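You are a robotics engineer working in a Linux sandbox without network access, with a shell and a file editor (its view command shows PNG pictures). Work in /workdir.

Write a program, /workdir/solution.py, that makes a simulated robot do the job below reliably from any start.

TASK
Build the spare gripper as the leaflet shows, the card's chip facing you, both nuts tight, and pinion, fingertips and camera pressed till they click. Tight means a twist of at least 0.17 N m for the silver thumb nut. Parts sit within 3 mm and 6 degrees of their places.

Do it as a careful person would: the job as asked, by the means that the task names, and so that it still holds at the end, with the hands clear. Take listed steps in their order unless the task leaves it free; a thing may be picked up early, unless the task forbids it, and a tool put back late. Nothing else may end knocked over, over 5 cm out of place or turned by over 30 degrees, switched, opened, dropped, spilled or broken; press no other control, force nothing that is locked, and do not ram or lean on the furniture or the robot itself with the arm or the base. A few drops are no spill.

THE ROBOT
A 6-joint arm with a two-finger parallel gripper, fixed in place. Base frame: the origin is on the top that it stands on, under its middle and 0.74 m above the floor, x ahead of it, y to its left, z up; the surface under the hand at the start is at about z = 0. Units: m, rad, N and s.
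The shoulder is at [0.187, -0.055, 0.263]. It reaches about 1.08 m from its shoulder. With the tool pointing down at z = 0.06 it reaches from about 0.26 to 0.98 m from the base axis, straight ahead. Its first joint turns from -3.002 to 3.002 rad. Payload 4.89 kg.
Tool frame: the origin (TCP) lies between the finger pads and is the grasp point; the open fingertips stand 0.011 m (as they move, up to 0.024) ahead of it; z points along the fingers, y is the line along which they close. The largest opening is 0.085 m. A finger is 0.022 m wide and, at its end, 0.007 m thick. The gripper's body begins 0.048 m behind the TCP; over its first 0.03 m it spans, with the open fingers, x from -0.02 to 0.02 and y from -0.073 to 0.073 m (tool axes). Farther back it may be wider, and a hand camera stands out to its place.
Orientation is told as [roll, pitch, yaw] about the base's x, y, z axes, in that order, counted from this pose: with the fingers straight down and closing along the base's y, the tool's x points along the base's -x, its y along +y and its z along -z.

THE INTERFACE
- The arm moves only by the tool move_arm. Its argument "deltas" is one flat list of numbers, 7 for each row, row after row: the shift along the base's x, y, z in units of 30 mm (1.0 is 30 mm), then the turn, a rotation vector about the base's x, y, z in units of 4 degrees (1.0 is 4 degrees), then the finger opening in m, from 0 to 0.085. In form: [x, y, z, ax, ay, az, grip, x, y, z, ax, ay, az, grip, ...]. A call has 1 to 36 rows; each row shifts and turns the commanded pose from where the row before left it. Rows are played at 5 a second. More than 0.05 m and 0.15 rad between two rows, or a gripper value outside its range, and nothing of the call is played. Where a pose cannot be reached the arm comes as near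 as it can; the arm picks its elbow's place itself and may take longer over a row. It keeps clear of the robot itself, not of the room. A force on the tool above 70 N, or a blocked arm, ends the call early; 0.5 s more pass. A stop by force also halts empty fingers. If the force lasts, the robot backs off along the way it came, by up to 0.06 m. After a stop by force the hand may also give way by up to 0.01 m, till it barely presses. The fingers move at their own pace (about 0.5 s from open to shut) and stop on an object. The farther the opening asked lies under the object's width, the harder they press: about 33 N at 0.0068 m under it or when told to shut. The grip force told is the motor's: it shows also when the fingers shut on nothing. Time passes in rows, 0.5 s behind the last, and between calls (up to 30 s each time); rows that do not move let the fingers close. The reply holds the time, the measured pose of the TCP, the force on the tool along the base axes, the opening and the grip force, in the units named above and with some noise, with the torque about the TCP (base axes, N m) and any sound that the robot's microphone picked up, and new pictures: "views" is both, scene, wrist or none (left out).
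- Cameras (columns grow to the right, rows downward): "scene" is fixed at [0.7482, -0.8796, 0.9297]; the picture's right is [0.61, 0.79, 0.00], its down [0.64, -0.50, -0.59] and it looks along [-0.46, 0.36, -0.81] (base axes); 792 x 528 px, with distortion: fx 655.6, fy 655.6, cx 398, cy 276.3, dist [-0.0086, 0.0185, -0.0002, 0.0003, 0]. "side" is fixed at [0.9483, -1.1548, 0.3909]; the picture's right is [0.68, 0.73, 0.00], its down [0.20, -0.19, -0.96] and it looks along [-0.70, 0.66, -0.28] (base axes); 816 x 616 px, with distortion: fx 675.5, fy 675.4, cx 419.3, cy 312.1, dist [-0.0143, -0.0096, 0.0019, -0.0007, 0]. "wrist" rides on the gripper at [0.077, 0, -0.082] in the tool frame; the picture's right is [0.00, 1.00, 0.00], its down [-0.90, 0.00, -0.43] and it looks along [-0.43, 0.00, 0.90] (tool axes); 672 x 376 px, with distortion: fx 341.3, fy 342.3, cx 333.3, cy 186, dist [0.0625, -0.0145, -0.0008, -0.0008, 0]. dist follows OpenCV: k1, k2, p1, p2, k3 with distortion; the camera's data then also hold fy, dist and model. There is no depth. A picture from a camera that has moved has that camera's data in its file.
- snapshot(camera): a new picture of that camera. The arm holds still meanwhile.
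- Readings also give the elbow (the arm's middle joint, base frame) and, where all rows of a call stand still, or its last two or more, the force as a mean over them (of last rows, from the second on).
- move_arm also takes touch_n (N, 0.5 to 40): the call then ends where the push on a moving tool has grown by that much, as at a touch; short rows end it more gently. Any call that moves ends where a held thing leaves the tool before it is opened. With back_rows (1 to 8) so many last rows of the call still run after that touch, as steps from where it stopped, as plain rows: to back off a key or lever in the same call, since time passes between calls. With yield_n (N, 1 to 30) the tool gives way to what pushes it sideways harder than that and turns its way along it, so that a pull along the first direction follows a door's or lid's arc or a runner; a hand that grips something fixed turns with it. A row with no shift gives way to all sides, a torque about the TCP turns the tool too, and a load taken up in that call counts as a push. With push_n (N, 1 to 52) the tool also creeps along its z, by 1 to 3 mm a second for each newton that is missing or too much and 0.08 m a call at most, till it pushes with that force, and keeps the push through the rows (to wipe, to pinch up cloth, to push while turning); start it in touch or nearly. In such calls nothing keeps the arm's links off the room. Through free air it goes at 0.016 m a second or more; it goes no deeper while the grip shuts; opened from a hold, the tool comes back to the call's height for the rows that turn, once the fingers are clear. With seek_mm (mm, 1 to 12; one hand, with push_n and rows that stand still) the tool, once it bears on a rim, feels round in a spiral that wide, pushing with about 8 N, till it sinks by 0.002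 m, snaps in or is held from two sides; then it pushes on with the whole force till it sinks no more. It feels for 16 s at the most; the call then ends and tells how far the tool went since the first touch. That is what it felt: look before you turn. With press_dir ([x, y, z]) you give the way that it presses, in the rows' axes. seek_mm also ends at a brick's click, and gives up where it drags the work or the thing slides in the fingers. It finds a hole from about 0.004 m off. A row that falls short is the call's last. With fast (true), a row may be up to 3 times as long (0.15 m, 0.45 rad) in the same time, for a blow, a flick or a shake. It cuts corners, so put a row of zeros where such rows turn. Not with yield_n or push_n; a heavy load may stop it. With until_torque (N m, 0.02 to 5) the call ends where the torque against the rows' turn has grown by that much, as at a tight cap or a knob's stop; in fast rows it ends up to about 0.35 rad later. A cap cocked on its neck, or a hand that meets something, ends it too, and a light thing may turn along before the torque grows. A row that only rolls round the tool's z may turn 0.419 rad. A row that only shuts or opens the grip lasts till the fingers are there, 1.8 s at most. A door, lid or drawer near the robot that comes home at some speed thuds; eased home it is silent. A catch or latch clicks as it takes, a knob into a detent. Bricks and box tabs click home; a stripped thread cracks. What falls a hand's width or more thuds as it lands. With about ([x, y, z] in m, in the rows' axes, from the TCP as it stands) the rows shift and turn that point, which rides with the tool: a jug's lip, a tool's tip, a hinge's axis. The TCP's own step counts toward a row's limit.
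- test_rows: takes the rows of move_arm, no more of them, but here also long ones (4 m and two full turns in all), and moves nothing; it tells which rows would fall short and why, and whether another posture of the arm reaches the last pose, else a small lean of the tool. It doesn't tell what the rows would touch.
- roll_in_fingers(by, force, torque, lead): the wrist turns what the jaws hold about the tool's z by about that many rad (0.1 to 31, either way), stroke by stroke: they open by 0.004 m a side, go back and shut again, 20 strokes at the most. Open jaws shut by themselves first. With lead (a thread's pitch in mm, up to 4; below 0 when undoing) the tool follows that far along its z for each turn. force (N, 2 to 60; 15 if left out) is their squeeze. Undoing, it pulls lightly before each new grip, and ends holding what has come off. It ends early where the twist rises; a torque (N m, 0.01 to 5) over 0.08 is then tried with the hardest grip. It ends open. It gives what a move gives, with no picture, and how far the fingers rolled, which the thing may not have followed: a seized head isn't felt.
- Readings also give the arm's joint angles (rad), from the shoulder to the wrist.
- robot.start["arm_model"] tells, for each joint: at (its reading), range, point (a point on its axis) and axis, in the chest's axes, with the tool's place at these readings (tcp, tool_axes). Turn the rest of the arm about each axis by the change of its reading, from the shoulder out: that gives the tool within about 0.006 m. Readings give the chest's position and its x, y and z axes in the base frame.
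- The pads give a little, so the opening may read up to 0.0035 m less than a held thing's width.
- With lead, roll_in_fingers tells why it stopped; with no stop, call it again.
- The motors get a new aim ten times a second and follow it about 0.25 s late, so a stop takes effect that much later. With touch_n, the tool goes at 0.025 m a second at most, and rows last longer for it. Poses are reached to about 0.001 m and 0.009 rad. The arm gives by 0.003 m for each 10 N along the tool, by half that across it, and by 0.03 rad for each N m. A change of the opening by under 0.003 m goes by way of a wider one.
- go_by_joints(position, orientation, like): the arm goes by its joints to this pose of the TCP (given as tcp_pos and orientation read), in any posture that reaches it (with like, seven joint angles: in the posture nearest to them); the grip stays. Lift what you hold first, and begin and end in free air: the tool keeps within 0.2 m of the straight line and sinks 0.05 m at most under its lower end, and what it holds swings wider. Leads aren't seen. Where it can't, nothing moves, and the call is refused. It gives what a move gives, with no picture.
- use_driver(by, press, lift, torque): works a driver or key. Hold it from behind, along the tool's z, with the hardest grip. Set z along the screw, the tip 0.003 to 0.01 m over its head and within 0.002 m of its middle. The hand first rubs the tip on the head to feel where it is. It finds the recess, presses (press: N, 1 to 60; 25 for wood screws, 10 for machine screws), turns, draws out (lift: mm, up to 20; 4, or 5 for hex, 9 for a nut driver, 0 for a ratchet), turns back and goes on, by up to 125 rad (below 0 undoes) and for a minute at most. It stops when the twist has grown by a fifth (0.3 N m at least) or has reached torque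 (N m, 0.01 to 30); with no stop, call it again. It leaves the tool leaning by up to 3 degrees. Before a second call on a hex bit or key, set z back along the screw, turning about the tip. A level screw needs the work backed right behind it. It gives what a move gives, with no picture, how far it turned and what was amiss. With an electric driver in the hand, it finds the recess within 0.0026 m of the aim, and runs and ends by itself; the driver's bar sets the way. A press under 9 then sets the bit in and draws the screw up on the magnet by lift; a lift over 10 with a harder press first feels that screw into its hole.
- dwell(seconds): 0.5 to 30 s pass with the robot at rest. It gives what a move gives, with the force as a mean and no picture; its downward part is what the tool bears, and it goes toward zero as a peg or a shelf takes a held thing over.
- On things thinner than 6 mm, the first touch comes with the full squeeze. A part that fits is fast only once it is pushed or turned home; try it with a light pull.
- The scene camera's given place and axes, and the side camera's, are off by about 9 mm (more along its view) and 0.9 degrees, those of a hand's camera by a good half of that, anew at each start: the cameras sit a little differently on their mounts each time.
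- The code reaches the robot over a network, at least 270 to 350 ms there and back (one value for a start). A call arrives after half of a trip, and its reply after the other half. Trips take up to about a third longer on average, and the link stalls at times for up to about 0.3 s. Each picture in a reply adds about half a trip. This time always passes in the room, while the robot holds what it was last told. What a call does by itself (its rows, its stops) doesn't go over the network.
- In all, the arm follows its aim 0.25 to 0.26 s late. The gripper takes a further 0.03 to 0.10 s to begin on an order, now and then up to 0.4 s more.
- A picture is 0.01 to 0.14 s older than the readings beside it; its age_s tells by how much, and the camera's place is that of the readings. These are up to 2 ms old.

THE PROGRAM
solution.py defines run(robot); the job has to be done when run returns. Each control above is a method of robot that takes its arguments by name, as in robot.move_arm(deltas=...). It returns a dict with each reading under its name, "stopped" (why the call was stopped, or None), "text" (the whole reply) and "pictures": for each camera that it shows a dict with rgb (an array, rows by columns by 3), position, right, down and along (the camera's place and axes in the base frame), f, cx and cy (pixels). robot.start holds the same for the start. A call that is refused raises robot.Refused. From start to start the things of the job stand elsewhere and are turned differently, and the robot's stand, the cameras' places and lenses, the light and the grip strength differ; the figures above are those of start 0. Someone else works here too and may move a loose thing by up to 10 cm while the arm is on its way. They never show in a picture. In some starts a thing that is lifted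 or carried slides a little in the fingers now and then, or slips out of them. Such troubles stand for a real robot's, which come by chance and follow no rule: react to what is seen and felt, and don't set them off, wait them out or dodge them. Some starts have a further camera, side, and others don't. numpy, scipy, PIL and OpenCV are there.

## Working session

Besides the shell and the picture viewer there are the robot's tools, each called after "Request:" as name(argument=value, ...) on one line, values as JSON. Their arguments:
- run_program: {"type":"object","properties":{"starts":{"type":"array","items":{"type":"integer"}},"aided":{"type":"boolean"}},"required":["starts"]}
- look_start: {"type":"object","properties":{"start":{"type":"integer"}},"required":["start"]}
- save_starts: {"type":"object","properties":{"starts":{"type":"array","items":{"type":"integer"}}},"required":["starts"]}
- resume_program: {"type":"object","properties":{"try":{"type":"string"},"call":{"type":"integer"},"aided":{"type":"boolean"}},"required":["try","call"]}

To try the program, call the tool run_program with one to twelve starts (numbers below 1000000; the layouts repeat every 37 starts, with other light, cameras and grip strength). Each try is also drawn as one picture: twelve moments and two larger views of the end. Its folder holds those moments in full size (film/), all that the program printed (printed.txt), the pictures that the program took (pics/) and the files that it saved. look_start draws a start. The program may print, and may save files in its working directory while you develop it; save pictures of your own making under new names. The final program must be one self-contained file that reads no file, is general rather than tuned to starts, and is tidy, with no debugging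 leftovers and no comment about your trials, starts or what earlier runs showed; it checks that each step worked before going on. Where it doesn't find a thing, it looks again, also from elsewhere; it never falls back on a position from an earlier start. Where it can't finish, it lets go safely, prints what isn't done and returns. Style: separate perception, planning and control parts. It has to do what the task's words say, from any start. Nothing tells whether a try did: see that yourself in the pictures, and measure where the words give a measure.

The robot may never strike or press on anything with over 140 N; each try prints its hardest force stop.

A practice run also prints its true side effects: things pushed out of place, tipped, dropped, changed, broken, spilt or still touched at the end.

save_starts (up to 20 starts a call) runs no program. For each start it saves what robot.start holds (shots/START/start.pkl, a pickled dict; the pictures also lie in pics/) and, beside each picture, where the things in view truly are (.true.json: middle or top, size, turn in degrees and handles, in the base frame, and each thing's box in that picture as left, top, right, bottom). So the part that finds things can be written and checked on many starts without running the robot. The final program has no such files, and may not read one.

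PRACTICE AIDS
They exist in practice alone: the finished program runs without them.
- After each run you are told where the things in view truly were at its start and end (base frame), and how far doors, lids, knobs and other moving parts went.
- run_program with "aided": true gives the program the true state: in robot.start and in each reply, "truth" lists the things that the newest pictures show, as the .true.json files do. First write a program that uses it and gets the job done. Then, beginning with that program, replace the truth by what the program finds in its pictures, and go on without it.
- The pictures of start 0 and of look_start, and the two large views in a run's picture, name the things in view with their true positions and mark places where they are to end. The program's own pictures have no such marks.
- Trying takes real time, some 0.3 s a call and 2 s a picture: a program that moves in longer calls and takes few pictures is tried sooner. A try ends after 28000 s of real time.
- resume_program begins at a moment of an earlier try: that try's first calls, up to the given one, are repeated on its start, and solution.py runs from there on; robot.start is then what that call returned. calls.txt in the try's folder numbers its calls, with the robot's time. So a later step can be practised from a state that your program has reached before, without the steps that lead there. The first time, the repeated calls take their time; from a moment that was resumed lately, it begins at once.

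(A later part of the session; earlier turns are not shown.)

Request:
run_program(starts=[1,2,3,4,5,8,12,13])

```text
start 1: the program ran to its end; ended at 19 s after 15 calls; force stops 0; side effects: none; picture: runs/009_start1/film.png
truly, at the start (base frame, m): gear motor middle [0.391, -0.633, 0.019], turned 86.0 degrees; teal cover plate middle [0.337, -0.741, 0.004], turned 105.0 degrees; blue spacer middle [0.432, -0.815, 0.006], turned 85.0 degrees; steel roller middle [0.273, -0.874, 0.005], turned 120.0 degrees; red end stop middle [0.378, -0.152, 0.007], turned 86.0 degrees; toothed rack middle [0.252, -0.739, 0.016], turned 98.0 degrees; orange finger middle [0.275, -0.339, 0.037], turned 73.0 degrees; blue spacer middle [0.39, -0.825, 0.006], turned 58.0 degrees; steel roller middle [0.289, -0.928, 0.005], turned 79.0 degrees; red end stop middle [0.401, -0.093, 0.007], turned 123.0 degrees; toothed rack middle [0.177, -0.688, 0.016], turned 80.0 degrees; orange finger middle [0.288, -0.269, 0.037], turned 88.0 degrees; green circuit card middle [0.189, -0.312, 0.031], turned 119.0 degrees; camera bracket middle [0.152, -0.247, 0.045], turned 119.0 degrees; brass pinion middle [0.423, -0.746, 0.005], turned 121.0 degrees; rubber fingertip middle [0.357, -0.35, 0.012], turned 64.0 degrees
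truly, at the end (base frame, m): gear motor middle [0.391, -0.633, 0.019], turned 86.0 degrees; teal cover plate middle [0.337, -0.741, 0.004], turned 105.0 degrees; blue spacer middle [0.432, -0.815, 0.006], turned 85.0 degrees; steel roller middle [0.273, -0.874, 0.005], turned 120.0 degrees; red end stop middle [0.378, -0.152, 0.007], turned 86.0 degrees; toothed rack middle [0.252, -0.739, 0.016], turned 98.0 degrees; orange finger middle [0.275, -0.339, 0.037], turned 73.0 degrees; blue spacer middle [0.39, -0.825, 0.006], turned 58.0 degrees; steel roller middle [0.289, -0.928, 0.005], turned 79.0 degrees; red end stop middle [0.401, -0.093, 0.007], turned 123.0 degrees; toothed rack middle [0.177, -0.688, 0.016], turned 80.0 degrees; orange finger middle [0.288, -0.269, 0.037], turned 88.0 degrees; green circuit card middle [0.189, -0.312, 0.031], turned 119.0 degrees; camera bracket middle [0.152, -0.247, 0.045], turned 119.0 degrees; brass pinion middle [0.423, -0.746, 0.005], turned 121.0 degrees; rubber fingertip middle [0.357, -0.35, 0.012], turned 64.0 degrees
short t 10.4 [ 431.5 -765.8  223.5] [  0. 442.   0.] F [-0.4, -0.4, 0.1] M [0.0, -0.01, 0.01] op 0.0852 0.0 ['out of reach, approached as far as the arm can: row 4 (row 4: joint 3 at its end (1 is at the shoulder); short by 0.011 m and 0.0 rad)']

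start 2: the program ran to its end; ended at 23 s after 15 calls; force stops 0; side effects: none; picture: runs/009_start2/film.png
truly, at the start (base frame, m): gear motor middle [0.401, -0.623, 0.019], turned 84.0 degrees; teal cover plate middle [0.326, -0.722, 0.004], turned 71.0 degrees; blue spacer middle [0.473, -0.762, 0.006], turned 66.0 degrees; steel roller middle [0.275, -0.874, 0.005], turned 62.0 degrees; red end stop middle [0.396, -0.226, 0.007], turned 116.0 degrees; toothed rack middle [0.229, -0.774, 0.016], turned 92.0 degrees; orange finger middle [0.317, -0.373, 0.037], turned 99.0 degrees; blue spacer middle [0.42, -0.719, 0.006], turned 97.0 degrees; steel roller middle [0.426, -0.752, 0.005], turned 71.0 degrees; red end stop middle [0.464, -0.158, 0.007], turned 82.0 degrees; toothed rack middle [0.165, -0.752, 0.016], turned 88.0 degrees; orange finger middle [0.326, -0.21, 0.037], turned 92.0 degrees; green circuit card middle [0.194, -0.344, 0.031], turned 81.0 degrees; camera bracket middle [0.205, -0.27, 0.045], turned 81.0 degrees; brass pinion middle [0.345, -0.609, 0.005], turned 113.0 degrees; rubber fingertip middle [0.361, -0.334, 0.012], turned 90.0 degrees
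truly, at the end (base frame, m): gear motor middle [0.401, -0.623, 0.019], turned 84.0 degrees; teal cover plate middle [0.326, -0.722, 0.004], turned 71.0 degrees; blue spacer middle [0.473, -0.762, 0.006], turned 66.0 degrees; steel roller middle [0.275, -0.874, 0.005], turned 62.0 degrees; red end stop middle [0.396, -0.226, 0.007], turned 116.0 degrees; toothed rack middle [0.229, -0.774, 0.016], turned 92.0 degrees; orange finger middle [0.317, -0.373, 0.037], turned 99.0 degrees; blue spacer middle [0.42, -0.719, 0.006], turned 97.0 degrees; steel roller middle [0.426, -0.752, 0.005], turned 71.0 degrees; red end stop middle [0.464, -0.158, 0.007], turned 82.0 degrees; toothed rack middle [0.165, -0.752, 0.016], turned 88.0 degrees; orange finger middle [0.326, -0.21, 0.037], turned 92.0 degrees; green circuit card middle [0.194, -0.344, 0.031], turned 81.0 degrees; camera bracket middle [0.205, -0.27, 0.045], turned 81.0 degrees; brass pinion middle [0.345, -0.609, 0.005], turned 113.0 degrees; rubber fingertip middle [0.361, -0.334, 0.012], turned 90.0 degrees
short t 13.3 [ 435.2 -762.9  224.9] [ -2. 442.   0.] F [-0.4, -0.2, -1.9] M [0.04, 0.04, -0.01] op 0.0851 0.0 ['out of reach, approached as far as the arm can: row 4 (row 4: joint 3 at its end (1 is at the shoulder); short by 0.011 m and 0.0 rad)']

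start 3: the program ran to its end; ended at 22 s after 15 calls; force stops 0; side effects: none; picture: runs/009_start3/film.png
truly, at the start (base frame, m): gear motor middle [0.465, -0.66, 0.018], turned 93.0 degrees; teal cover plate middle [0.345, -0.738, 0.004], turned 92.0 degrees; blue spacer middle [0.354, -0.865, 0.006], turned 121.0 degrees; steel roller middle [0.243, -0.869, 0.004], turned 119.0 degrees; red end stop middle [0.409, -0.305, 0.007], turned 105.0 degrees; toothed rack middle [0.252, -0.757, 0.015], turned 72.0 degrees; orange finger middle [0.251, -0.318, 0.036], turned 58.0 degrees; blue spacer middle [0.457, -0.762, 0.006], turned 79.0 degrees; steel roller middle [0.226, -0.932, 0.004], turned 92.0 degrees; red end stop middle [0.332, -0.136, 0.007], turned 53.0 degrees; toothed rack middle [0.04, -0.781, 0.015], turned 91.0 degrees; orange finger middle [0.269, -0.229, 0.036], turned 112.0 degrees; green circuit card middle [0.193, -0.308, 0.031], turned 94.0 degrees; camera bracket middle [0.186, -0.233, 0.044], turned 94.0 degrees; brass pinion middle [0.419, -0.607, 0.004], turned 70.0 degrees; rubber fingertip middle [0.361, -0.302, 0.012], turned 112.0 degrees
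truly, at the end (base frame, m): gear motor middle [0.465, -0.66, 0.018], turned 93.0 degrees; teal cover plate middle [0.345, -0.738, 0.004], turned 92.0 degrees; blue spacer middle [0.354, -0.865, 0.006], turned 121.0 degrees; steel roller middle [0.243, -0.869, 0.004], turned 119.0 degrees; red end stop middle [0.409, -0.305, 0.007], turned 105.0 degrees; toothed rack middle [0.252, -0.757, 0.015], turned 72.0 degrees; orange finger middle [0.251, -0.318, 0.036], turned 58.0 degrees; blue spacer middle [0.457, -0.762, 0.006], turned 79.0 degrees; steel roller middle [0.226, -0.932, 0.004], turned 92.0 degrees; red end stop middle [0.332, -0.136, 0.007], turned 53.0 degrees; toothed rack middle [0.04, -0.781, 0.015], turned 91.0 degrees; orange finger middle [0.269, -0.229, 0.036], turned 112.0 degrees; green circuit card middle [0.193, -0.308, 0.031], turned 94.0 degrees; camera bracket middle [0.186, -0.233, 0.044], turned 94.0 degrees; brass pinion middle [0.419, -0.607, 0.004], turned 70.0 degrees; rubber fingertip middle [0.361, -0.302, 0.012], turned 112.0 degrees
short t 12.5 [ 434.3 -764.4  222.7] [ -2. 441.   0.] F [-0.3, -0.2, -0.2] M [0.0, 0.0, 0.05] op 0.0851 0.0 ['out of reach, approached as far as the arm can: row 4 (row 4: joint 3 at its end (1 is at the shoulder); short by 0.011 m and 0.0 rad)']

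start 4: the program ran to its end; ended at 21 s after 15 calls; force stops 0; side effects: none; picture: runs/009_start4/film.png
truly, at the start (base frame, m): gear motor middle [0.388, -0.558, 0.019], turned 118.0 degrees; teal cover plate middle [0.319, -0.67, 0.004], turned 88.0 degrees; blue spacer middle [0.404, -0.732, 0.006], turned 66.0 degrees; steel roller middle [0.352, -0.815, 0.005], turned 61.0 degrees; red end stop middle [0.326, -0.307, 0.007], turned 59.0 degrees; toothed rack middle [0.235, -0.728, 0.016], turned 86.0 degrees; orange finger middle [0.286, -0.304, 0.037], turned 95.0 degrees; blue spacer middle [0.481, -0.767, 0.006], turned 73.0 degrees; steel roller middle [0.301, -0.795, 0.005], turned 54.0 degrees; red end stop middle [0.369, -0.187, 0.007], turned 85.0 degrees; toothed rack middle [0.163, -0.697, 0.016], turned 82.0 degrees; orange finger middle [0.287, -0.225, 0.037], turned 62.0 degrees; green circuit card middle [0.188, -0.317, 0.031], turned 103.0 degrees; camera bracket middle [0.17, -0.244, 0.045], turned 103.0 degrees; brass pinion middle [0.333, -0.75, 0.005], turned 56.0 degrees; rubber fingertip middle [0.27, -0.354, 0.012], turned 83.0 degrees
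truly, at the end (base frame, m): gear motor middle [0.388, -0.558, 0.019], turned 118.0 degrees; teal cover plate middle [0.319, -0.67, 0.004], turned 88.0 degrees; blue spacer middle [0.404, -0.732, 0.006], turned 66.0 degrees; steel roller middle [0.352, -0.815, 0.005], turned 61.0 degrees; red end stop middle [0.326, -0.307, 0.007], turned 59.0 degrees; toothed rack middle [0.235, -0.728, 0.016], turned 86.0 degrees; orange finger middle [0.286, -0.304, 0.037], turned 95.0 degrees; blue spacer middle [0.481, -0.767, 0.006], turned 73.0 degrees; steel roller middle [0.301, -0.795, 0.005], turned 54.0 degrees; red end stop middle [0.369, -0.187, 0.007], turned 85.0 degrees; toothed rack middle [0.163, -0.697, 0.016], turned 82.0 degrees; orange finger middle [0.287, -0.225, 0.037], turned 62.0 degrees; green circuit card middle [0.188, -0.317, 0.031], turned 103.0 degrees; camera bracket middle [0.17, -0.244, 0.045], turned 103.0 degrees; brass pinion middle [0.333, -0.75, 0.005], turned 56.0 degrees; rubber fingertip middle [0.27, -0.354, 0.012], turned 83.0 degrees
short t 11.8 [ 433.6 -764.9  223.5] [ -3. 441.  -2.] F [-0.4, 1.0, 0.2] M [-0.01, -0.01, -0.02] op 0.0853 0.1 ['out of reach, approached as far as the arm can: row 4 (row 4: joint 3 at its end (1 is at the shoulder); short by 0.012 m and 0.0 rad)']

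start 5: the program ran to its end; ended at 20 s after 15 calls; force stops 0; side effects: none; picture: runs/009_start5/film.png
truly, at the start (base frame, m): gear motor middle [0.462, -0.571, 0.019], turned 120.0 degrees; teal cover plate middle [0.334, -0.663, 0.004], turned 55.0 degrees; blue spacer middle [0.345, -0.866, 0.006], turned 70.0 degrees; steel roller middle [0.471, -0.71, 0.005], turned 58.0 degrees; red end stop middle [0.306, -0.264, 0.007], turned 105.0 degrees; toothed rack middle [0.241, -0.756, 0.016], turned 89.0 degrees; orange finger middle [0.369, -0.428, 0.037], turned 79.0 degrees; blue spacer middle [0.452, -0.764, 0.006], turned 59.0 degrees; steel roller middle [0.276, -0.879, 0.005], turned 91.0 degrees; red end stop middle [0.418, -0.115, 0.007], turned 92.0 degrees; toothed rack middle [0.177, -0.725, 0.016], turned 90.0 degrees; orange finger middle [0.236, -0.213, 0.037], turned 116.0 degrees; green circuit card middle [0.161, -0.282, 0.031], turned 87.0 degrees; camera bracket middle [0.168, -0.207, 0.045], turned 87.0 degrees; brass pinion middle [0.417, -0.702, 0.005], turned 113.0 degrees; rubber fingertip middle [0.258, -0.28, 0.012], turned 100.0 degrees
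truly, at the end (base frame, m): gear motor middle [0.462, -0.571, 0.019], turned 120.0 degrees; teal cover plate middle [0.334, -0.663, 0.004], turned 55.0 degrees; blue spacer middle [0.345, -0.866, 0.006], turned 70.0 degrees; steel roller middle [0.471, -0.71, 0.005], turned 58.0 degrees; red end stop middle [0.306, -0.264, 0.007], turned 105.0 degrees; toothed rack middle [0.241, -0.756, 0.016], turned 89.0 degrees; orange finger middle [0.369, -0.428, 0.037], turned 79.0 degrees; blue spacer middle [0.452, -0.764, 0.006], turned 59.0 degrees; steel roller middle [0.276, -0.879, 0.005], turned 91.0 degrees; red end stop middle [0.418, -0.115, 0.007], turned 92.0 degrees; toothed rack middle [0.177, -0.725, 0.016], turned 90.0 degrees; orange finger middle [0.236, -0.213, 0.037], turned 116.0 degrees; green circuit card middle [0.161, -0.282, 0.031], turned 87.0 degrees; camera bracket middle [0.168, -0.207, 0.045], turned 87.0 degrees; brass pinion middle [0.417, -0.702, 0.005], turned 113.0 degrees; rubber fingertip middle [0.258, -0.28, 0.012], turned 100.0 degrees
short t 11.6 [ 433.9 -764.7  222.4] [  0. 442.   2.] F [-0.3, 0.0, 0.6] M [-0.01, 0.01, 0.01] op 0.0852 0.1 ['out of reach, approached as far as the arm can: row 4 (row 4: joint 3 at its end (1 is at the shoulder); short by 0.012 m and 0.0 rad)']

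start 8: the program ran to its end; ended at 22 s after 15 calls; force stops 0; side effects: none; picture: runs/009_start8/film.png
truly, at the start (base frame, m): gear motor middle [0.395, -0.614, 0.019], turned 110.0 degrees; teal cover plate middle [0.334, -0.733, 0.004], turned 84.0 degrees; blue spacer middle [0.448, -0.668, 0.006], turned 52.0 degrees; steel roller middle [0.29, -0.873, 0.005], turned 98.0 degrees; red end stop middle [0.345, -0.247, 0.007], turned 57.0 degrees; toothed rack middle [0.243, -0.734, 0.016], turned 95.0 degrees; orange finger middle [0.335, -0.379, 0.037], turned 83.0 degrees; blue spacer middle [0.385, -0.893, 0.006], turned 70.0 degrees; steel roller middle [0.313, -0.828, 0.005], turned 85.0 degrees; red end stop middle [0.313, -0.104, 0.007], turned 84.0 degrees; toothed rack middle [0.147, -0.757, 0.016], turned 99.0 degrees; orange finger middle [0.238, -0.378, 0.037], turned 54.0 degrees; green circuit card middle [0.178, -0.292, 0.031], turned 81.0 degrees; camera bracket middle [0.188, -0.218, 0.045], turned 81.0 degrees; brass pinion middle [0.304, -0.645, 0.005], turned 96.0 degrees; rubber fingertip middle [0.378, -0.338, 0.012], turned 81.0 degrees
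truly, at the end (base frame, m): gear motor middle [0.395, -0.614, 0.019], turned 110.0 degrees; teal cover plate middle [0.334, -0.733, 0.004], turned 84.0 degrees; blue spacer middle [0.448, -0.668, 0.006], turned 52.0 degrees; steel roller middle [0.29, -0.873, 0.005], turned 98.0 degrees; red end stop middle [0.345, -0.247, 0.007], turned 57.0 degrees; toothed rack middle [0.243, -0.734, 0.016], turned 95.0 degrees; orange finger middle [0.335, -0.379, 0.037], turned 83.0 degrees; blue spacer middle [0.385, -0.893, 0.006], turned 70.0 degrees; steel roller middle [0.313, -0.828, 0.005], turned 85.0 degrees; red end stop middle [0.313, -0.104, 0.007], turned 84.0 degrees; toothed rack middle [0.147, -0.757, 0.016], turned 99.0 degrees; orange finger middle [0.238, -0.378, 0.037], turned 54.0 degrees; green circuit card middle [0.178, -0.292, 0.031], turned 81.0 degrees; camera bracket middle [0.188, -0.218, 0.045], turned 81.0 degrees; brass pinion middle [0.304, -0.645, 0.005], turned 96.0 degrees; rubber fingertip middle [0.378, -0.338, 0.012], turned 81.0 degrees
short t 12.0 [ 434.5 -764.1  223.7] [ -4. 442.  -2.] F [-0.8, -0.1, -0.3] M [-0.03, -0.02, 0.01] op 0.0853 0.1 ['out of reach, approached as far as the arm can: row 4 (row 4: joint 3 at its end (1 is at the shoulder); short by 0.01 m and 0.0 rad)']

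start 12: the program ran to its end; ended at 23 s after 15 calls; force stops 0; side effects: none; picture: runs/009_start12/film.png
truly, at the start (base frame, m): gear motor middle [0.4, -0.636, 0.019], turned 73.0 degrees; teal cover plate middle [0.329, -0.73, 0.004], turned 96.0 degrees; blue spacer middle [0.332, -0.811, 0.006], turned 67.0 degrees; steel roller middle [0.297, -0.862, 0.005], turned 121.0 degrees; red end stop middle [0.417, -0.272, 0.007], turned 91.0 degrees; toothed rack middle [0.249, -0.767, 0.016], turned 94.0 degrees; orange finger middle [0.248, -0.305, 0.037], turned 65.0 degrees; blue spacer middle [0.441, -0.714, 0.006], turned 83.0 degrees; steel roller middle [0.465, -0.752, 0.005], turned 113.0 degrees; red end stop middle [0.421, -0.156, 0.007], turned 67.0 degrees; toothed rack middle [0.156, -0.692, 0.016], turned 111.0 degrees; orange finger middle [0.239, -0.248, 0.037], turned 90.0 degrees; green circuit card middle [0.179, -0.36, 0.031], turned 67.0 degrees; camera bracket middle [0.21, -0.292, 0.045], turned 67.0 degrees; brass pinion middle [0.456, -0.623, 0.005], turned 110.0 degrees; rubber fingertip middle [0.302, -0.289, 0.012], turned 125.0 degrees
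truly, at the end (base frame, m): gear motor middle [0.4, -0.636, 0.019], turned 73.0 degrees; teal cover plate middle [0.329, -0.73, 0.004], turned 96.0 degrees; blue spacer middle [0.332, -0.811, 0.006], turned 67.0 degrees; steel roller middle [0.297, -0.862, 0.005], turned 121.0 degrees; red end stop middle [0.417, -0.272, 0.007], turned 91.0 degrees; toothed rack middle [0.249, -0.767, 0.016], turned 94.0 degrees; orange finger middle [0.248, -0.305, 0.037], turned 65.0 degrees; blue spacer middle [0.441, -0.714, 0.006], turned 83.0 degrees; steel roller middle [0.465, -0.752, 0.005], turned 113.0 degrees; red end stop middle [0.421, -0.156, 0.007], turned 67.0 degrees; toothed rack middle [0.156, -0.692, 0.016], turned 111.0 degrees; orange finger middle [0.239, -0.248, 0.037], turned 90.0 degrees; green circuit card middle [0.179, -0.36, 0.031], turned 67.0 degrees; camera bracket middle [0.21, -0.292, 0.045], turned 67.0 degrees; brass pinion middle [0.456, -0.623, 0.005], turned 110.0 degrees; rubber fingertip middle [0.302, -0.289, 0.012], turned 125.0 degrees
short t 13.9 [ 434.3 -764.4  223.6] [ -3. 443.  -2.] F [-0.4, 0.0, -1.0] M [-0.01, -0.03, 0.01] op 0.0852 0.1 ['out of reach, approached as far as the arm can: row 4 (row 4: joint 3 at its end (1 is at the shoulder); short by 0.012 m and 0.0 rad)']

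start 13: the program ran to its end; ended at 23 s after 15 calls; force stops 0; side effects: none; picture: runs/009_start13/film.png
truly, at the start (base frame, m): gear motor middle [0.473, -0.563, 0.019], turned 66.0 degrees; teal cover plate middle [0.338, -0.681, 0.004], turned 96.0 degrees; blue spacer middle [0.401, -0.681, 0.006], turned 105.0 degrees; steel roller middle [0.261, -0.791, 0.005], turned 117.0 degrees; red end stop middle [0.32, -0.254, 0.007], turned 60.0 degrees; toothed rack middle [0.266, -0.689, 0.016], turned 97.0 degrees; orange finger middle [0.321, -0.374, 0.037], turned 99.0 degrees; blue spacer middle [0.282, -0.885, 0.006], turned 59.0 degrees; steel roller middle [0.388, -0.762, 0.005], turned 96.0 degrees; red end stop middle [0.328, -0.188, 0.007], turned 84.0 degrees; toothed rack middle [0.165, -0.742, 0.016], turned 80.0 degrees; orange finger middle [0.278, -0.35, 0.037], turned 71.0 degrees; green circuit card middle [0.155, -0.394, 0.031], turned 70.0 degrees; camera bracket middle [0.179, -0.323, 0.045], turned 70.0 degrees; brass pinion middle [0.302, -0.791, 0.005], turned 76.0 degrees; rubber fingertip middle [0.331, -0.292, 0.012], turned 69.0 degrees
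truly, at the end (base frame, m): gear motor middle [0.473, -0.563, 0.019], turned 66.0 degrees; teal cover plate middle [0.338, -0.681, 0.004], turned 96.0 degrees; blue spacer middle [0.401, -0.681, 0.006], turned 105.0 degrees; steel roller middle [0.261, -0.791, 0.005], turned 117.0 degrees; red end stop middle [0.32, -0.254, 0.007], turned 60.0 degrees; toothed rack middle [0.266, -0.689, 0.016], turned 97.0 degrees; orange finger middle [0.321, -0.374, 0.037], turned 99.0 degrees; blue spacer middle [0.282, -0.885, 0.006], turned 59.0 degrees; steel roller middle [0.388, -0.762, 0.005], turned 96.0 degrees; red end stop middle [0.328, -0.188, 0.007], turned 84.0 degrees; toothed rack middle [0.165, -0.742, 0.016], turned 80.0 degrees; orange finger middle [0.278, -0.35, 0.037], turned 71.0 degrees; green circuit card middle [0.155, -0.394, 0.031], turned 70.0 degrees; camera bracket middle [0.179, -0.323, 0.045], turned 70.0 degrees; brass pinion middle [0.302, -0.791, 0.005], turned 76.0 degrees; rubber fingertip middle [0.331, -0.292, 0.012], turned 69.0 degrees
short t 13.0 [ 433.3 -765.   223.1] [ -2. 442.   0.] F [-0.1, 0.0, -0.3] M [-0.04, -0.01, 0.0] op 0.0853 0.1 ['out of reach, approached as far as the arm can: row 4 (row 4: joint 3 at its end (1 is at the shoulder); short by 0.012 m and 0.0 rad)']
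```

```bash
cd /workdir; ls; cat src/10_geometry.py; cat src/20_shape.py
```

```text
dev
pics
runs
shots
solution.py
src
start0
tmp
"""Builds the spare gripper as its leaflet shows.

The file has five parts: geometry, the shapes of the kit, perception, planning and control.
Lengths are in metres and angles in radians, except in the drawings of the shapes (millimetres).
A pose is a 4 x 4 matrix.
"""
import itertools
from dataclasses import dataclass, field

import cv2
import numpy as np
from scipy.optimize import least_squares
from scipy.spatial import ConvexHull
from scipy.spatial.transform import Rotation

# ======================================================================================
# Geometry
# ======================================================================================

MM = 1e-3
DEG = np.pi / 180


def pose(position=(0, 0, 0), turn=(0, 0, 0)):
    """The pose with this position and this rotation vector."""
    result = np.eye(4)
    result[:3, :3] = Rotation.from_rotvec(turn).as_matrix()
    result[:3, 3] = position
    return result


def upright(x, y, z=0.0, yaw=0.0):
    return pose((x, y, z), (0, 0, yaw))


def inverse(frame):
    result = np.eye(4)
    result[:3, :3] = frame[:3, :3].T
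    result[:3, 3] = -frame[:3, :3].T @ frame[:3, 3]
    return result


def apply(frame, points):
    return np.asarray(points, float) @ frame[:3, :3].T + frame[:3, 3]


def shifted(frame, shift):
    result = frame.copy()
    result[:3, 3] += shift
    return result


def raised(frame, height):
    return shifted(frame, (0, 0, height))


def turn_between(start, end):
    """The rotation vector, in the outer axes, that takes one pose's axes to another's."""
    return Rotation.from_matrix(end[:3, :3] @ start[:3, :3].T).as_rotvec()


def yaw_of(frame):
    return float(np.arctan2(-frame[0, 1], frame[1, 1]))


def tilt_of(frame):
    return float(np.arccos(min(1.0, abs(frame[2, 2]))))


def wrap(angle, period=2 * np.pi):
    return (angle + period / 2) % period - period / 2


def norm(vectors):
    return np.linalg.norm(vectors, axis=-1)


def unit(vectors):
    return vectors / np.maximum(norm(vectors)[..., None], 1e-12)


FINGERS_DOWN = pose(turn=(0, np.pi, 0))


def tool_pose(position, yaw=0.0, pitch=0.0):
    """Fingers down, closing along the base's y at yaw 0; pitch leans them about that line."""
    return upright(*position, yaw) @ pose(turn=(0, pitch, 0)) @ FINGERS_DOWN


# ======================================================================================
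# Shapes: unions of convex solids, with the edges that a camera can see of them
# ======================================================================================

@dataclass
class Solid:
    corners: np.ndarray
    colour: str
    edges: list = field(default_factory=list)
    cylinder: tuple = None

    def planes(self):
        return np.unique(np.round(ConvexHull(self.corners).equations, 7), axis=0)


def loft(lower, upper, colour):
    """The solid between two polygons whose corners correspond."""
    lower, upper = np.array(lower, float) * MM, np.array(upper, float) * MM
    edges = []
    for i in range(len(lower)):
        edges += [(lower[i - 1], lower[i]), (upper[i - 1], upper[i]), (lower[i], upper[i])]
    return Solid(np.vstack([lower, upper]), colour, edges)


def rectangle(x, y, length, width, z):
    return [(x + a * length / 2, y + b * width / 2, z) for a, b in ((-1, -1), (1, -1), (1, 1), (-1, 1))]


def box(x, y, length, width, bottom, top, colour):
    return loft(rectangle(x, y, length, width, bottom), rectangle(x, y, length, width, top), colour)


def circle(x, y, diameter, z, sides=24):
    angles = np.arange(sides) * 2 * np.pi / sides
    return np.c_[x + diameter / 2 * np.cos(angles), y + diameter / 2 * np.sin(angles), np.full(sides, z)]


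def cylinder(x, y, diameter, bottom, top, colour):
    corners = np.vstack([circle(x, y, diameter, bottom, 12), circle(x, y, diameter, top, 12)])
    return Solid(corners * MM, colour, cylinder=tuple(np.array([x, y, diameter / 2, bottom, top]) * MM))


class Shape:
    """Solids, and outlines on their faces (the rims of holes), sampled for matching with pictures."""

    def __init__(self, solids, outlines=(), spacing=1.5, layout=None):
        self.solids = solids
        self.spacing = spacing * MM
        self.corners = np.vstack([solid.corners for solid in solids])
        self.low, self.high = self.corners.min(0), self.corners.max(0)
        self.middle = (self.low + self.high) / 2
        self._stack_planes()
        self._sample_edges([np.array(outline, float) * MM for outline in outlines], layout)

    def _stack_planes(self):
        planes = [solid.planes() for solid in self.solids]
        self.planes = np.zeros((len(planes), max(map(len, planes)), 4))
        self.planes[:, :, 3] = -1
        for i, rows in enumerate(planes):
            self.planes[i, :len(rows)] = rows

    def _sample_edges(self, outlines, layout):
        counts = iter(layout[0]) if layout else None
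        self.counts = []

        def steps(length, least=1):
            count = next(counts) if counts else max(least, int(length / self.spacing))
            self.counts.append(count)
            return (np.arange(count) + 0.5) / count

        points, tangents, drawn, flanks = [], [], [], []

        def add_line(start, end, is_drawn):
            along = steps(norm(end - start))[:, None]
            points.append(start + along * (end - start))
            tangents.append(np.tile(unit(end - start), (len(along), 1)))
            drawn.extend([is_drawn] * len(along))

        for solid in self.solids:
            for start, end in solid.edges:
                add_line(start, end, False)
            if solid.cylinder:
                x, y, radius, bottom, top = solid.cylinder
                for z in (bottom, top):
                    angles = steps(2 * np.pi * radius, 12) * 2 * np.pi
                    cos, sin = np.cos(angles), np.sin(angles)
                    points.append(np.c_[x + radius * cos, y + radius * sin, z + 0 * cos])
                    tangents.append(np.c_[-sin, cos, 0 * cos])
                    drawn.extend([True] * len(angles))
                heights = bottom + steps(top - bottom) * (top - bottom)
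                flanks += [(x, y, z, side * radius) for z in heights for side in (-1, 1)]
        for outline in outlines:
            for i in range(len(outline)):
                add_line(outline[i - 1], outline[i], True)
        points, tangents = np.vstack(points), np.vstack(tangents)
        keep = layout[1] if layout else np.array(drawn) | self._is_crease(points, tangents)
        self.layout = (self.counts, keep)
        self.edge_points, self.edge_tangents = points[keep], tangents[keep]
        self.flanks = np.array(flanks).reshape(-1, 4)

    def depth_inside(self, points):
        """For each point and each solid, how deep the point lies in it (below zero: outside)."""
        return -(np.einsum("sfk,nk->nsf", self.planes[:, :, :3], points) + self.planes[:, :, 3]).max(2)

    def _is_crease(self, points, tangents):
        """False where an edge is buried or runs flush between two solids."""
        first = unit(np.cross(tangents, (0.31, 0.52, 0.8)))
        second = np.cross(tangents, first)
        count = 0
        for angle in np.arange(36) * np.pi / 18:
            probe = points + 0.2 * MM * (np.cos(angle) * first + np.sin(angle) * second)
            count = count + (self.depth_inside(probe).max(1) > 0)
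        return (abs(count - 18) > 1) & (count < 35)

    def hides(self, points, eye, slack=0.15 * MM):
        """Which of the points the shape hides from the eye (all in the shape's frame)."""
        normals = self.planes[:, :, :3].reshape(-1, 3).astype(np.float32)
        size = (len(points),) + self.planes.shape[:2]
        height = (points.astype(np.float32) @ normals.T).reshape(size) + (self.planes[:, :, 3] + slack)
        rate = ((eye - points).astype(np.float32) @ normals.T).reshape(size)
        crossing = -height / np.where(abs(rate) < 1e-9, 1e-9, rate)
        enter = np.where(rate <= -1e-9, crossing, 0).max(2)
        leave = np.where(rate > -1e-9, crossing, 1).min(2)
        return (np.maximum(enter, 0) < np.minimum(leave, 1)).any(1)

    def edges(self, eye):
        """Points and tangents of all edges, with the cylinders' flanks as the eye sees them."""
        centres, radii = self.flanks[:, :3], self.flanks[:, 3:]
        toward = (eye - centres) * (1, 1, 0)
        reach = np.maximum(norm(toward)[:, None], abs(radii) + 1e-6)
        toward = toward / reach
        across = np.cross((0, 0, 1), toward)
        flanks = centres + radii ** 2 / reach * toward + radii * np.sqrt(1 - (radii / reach) ** 2) * across
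        upward = np.tile((0.0, 0.0, 1.0), (len(flanks), 1))
        return np.vstack([self.edge_points, flanks]), np.vstack([self.edge_tangents, upward])
```

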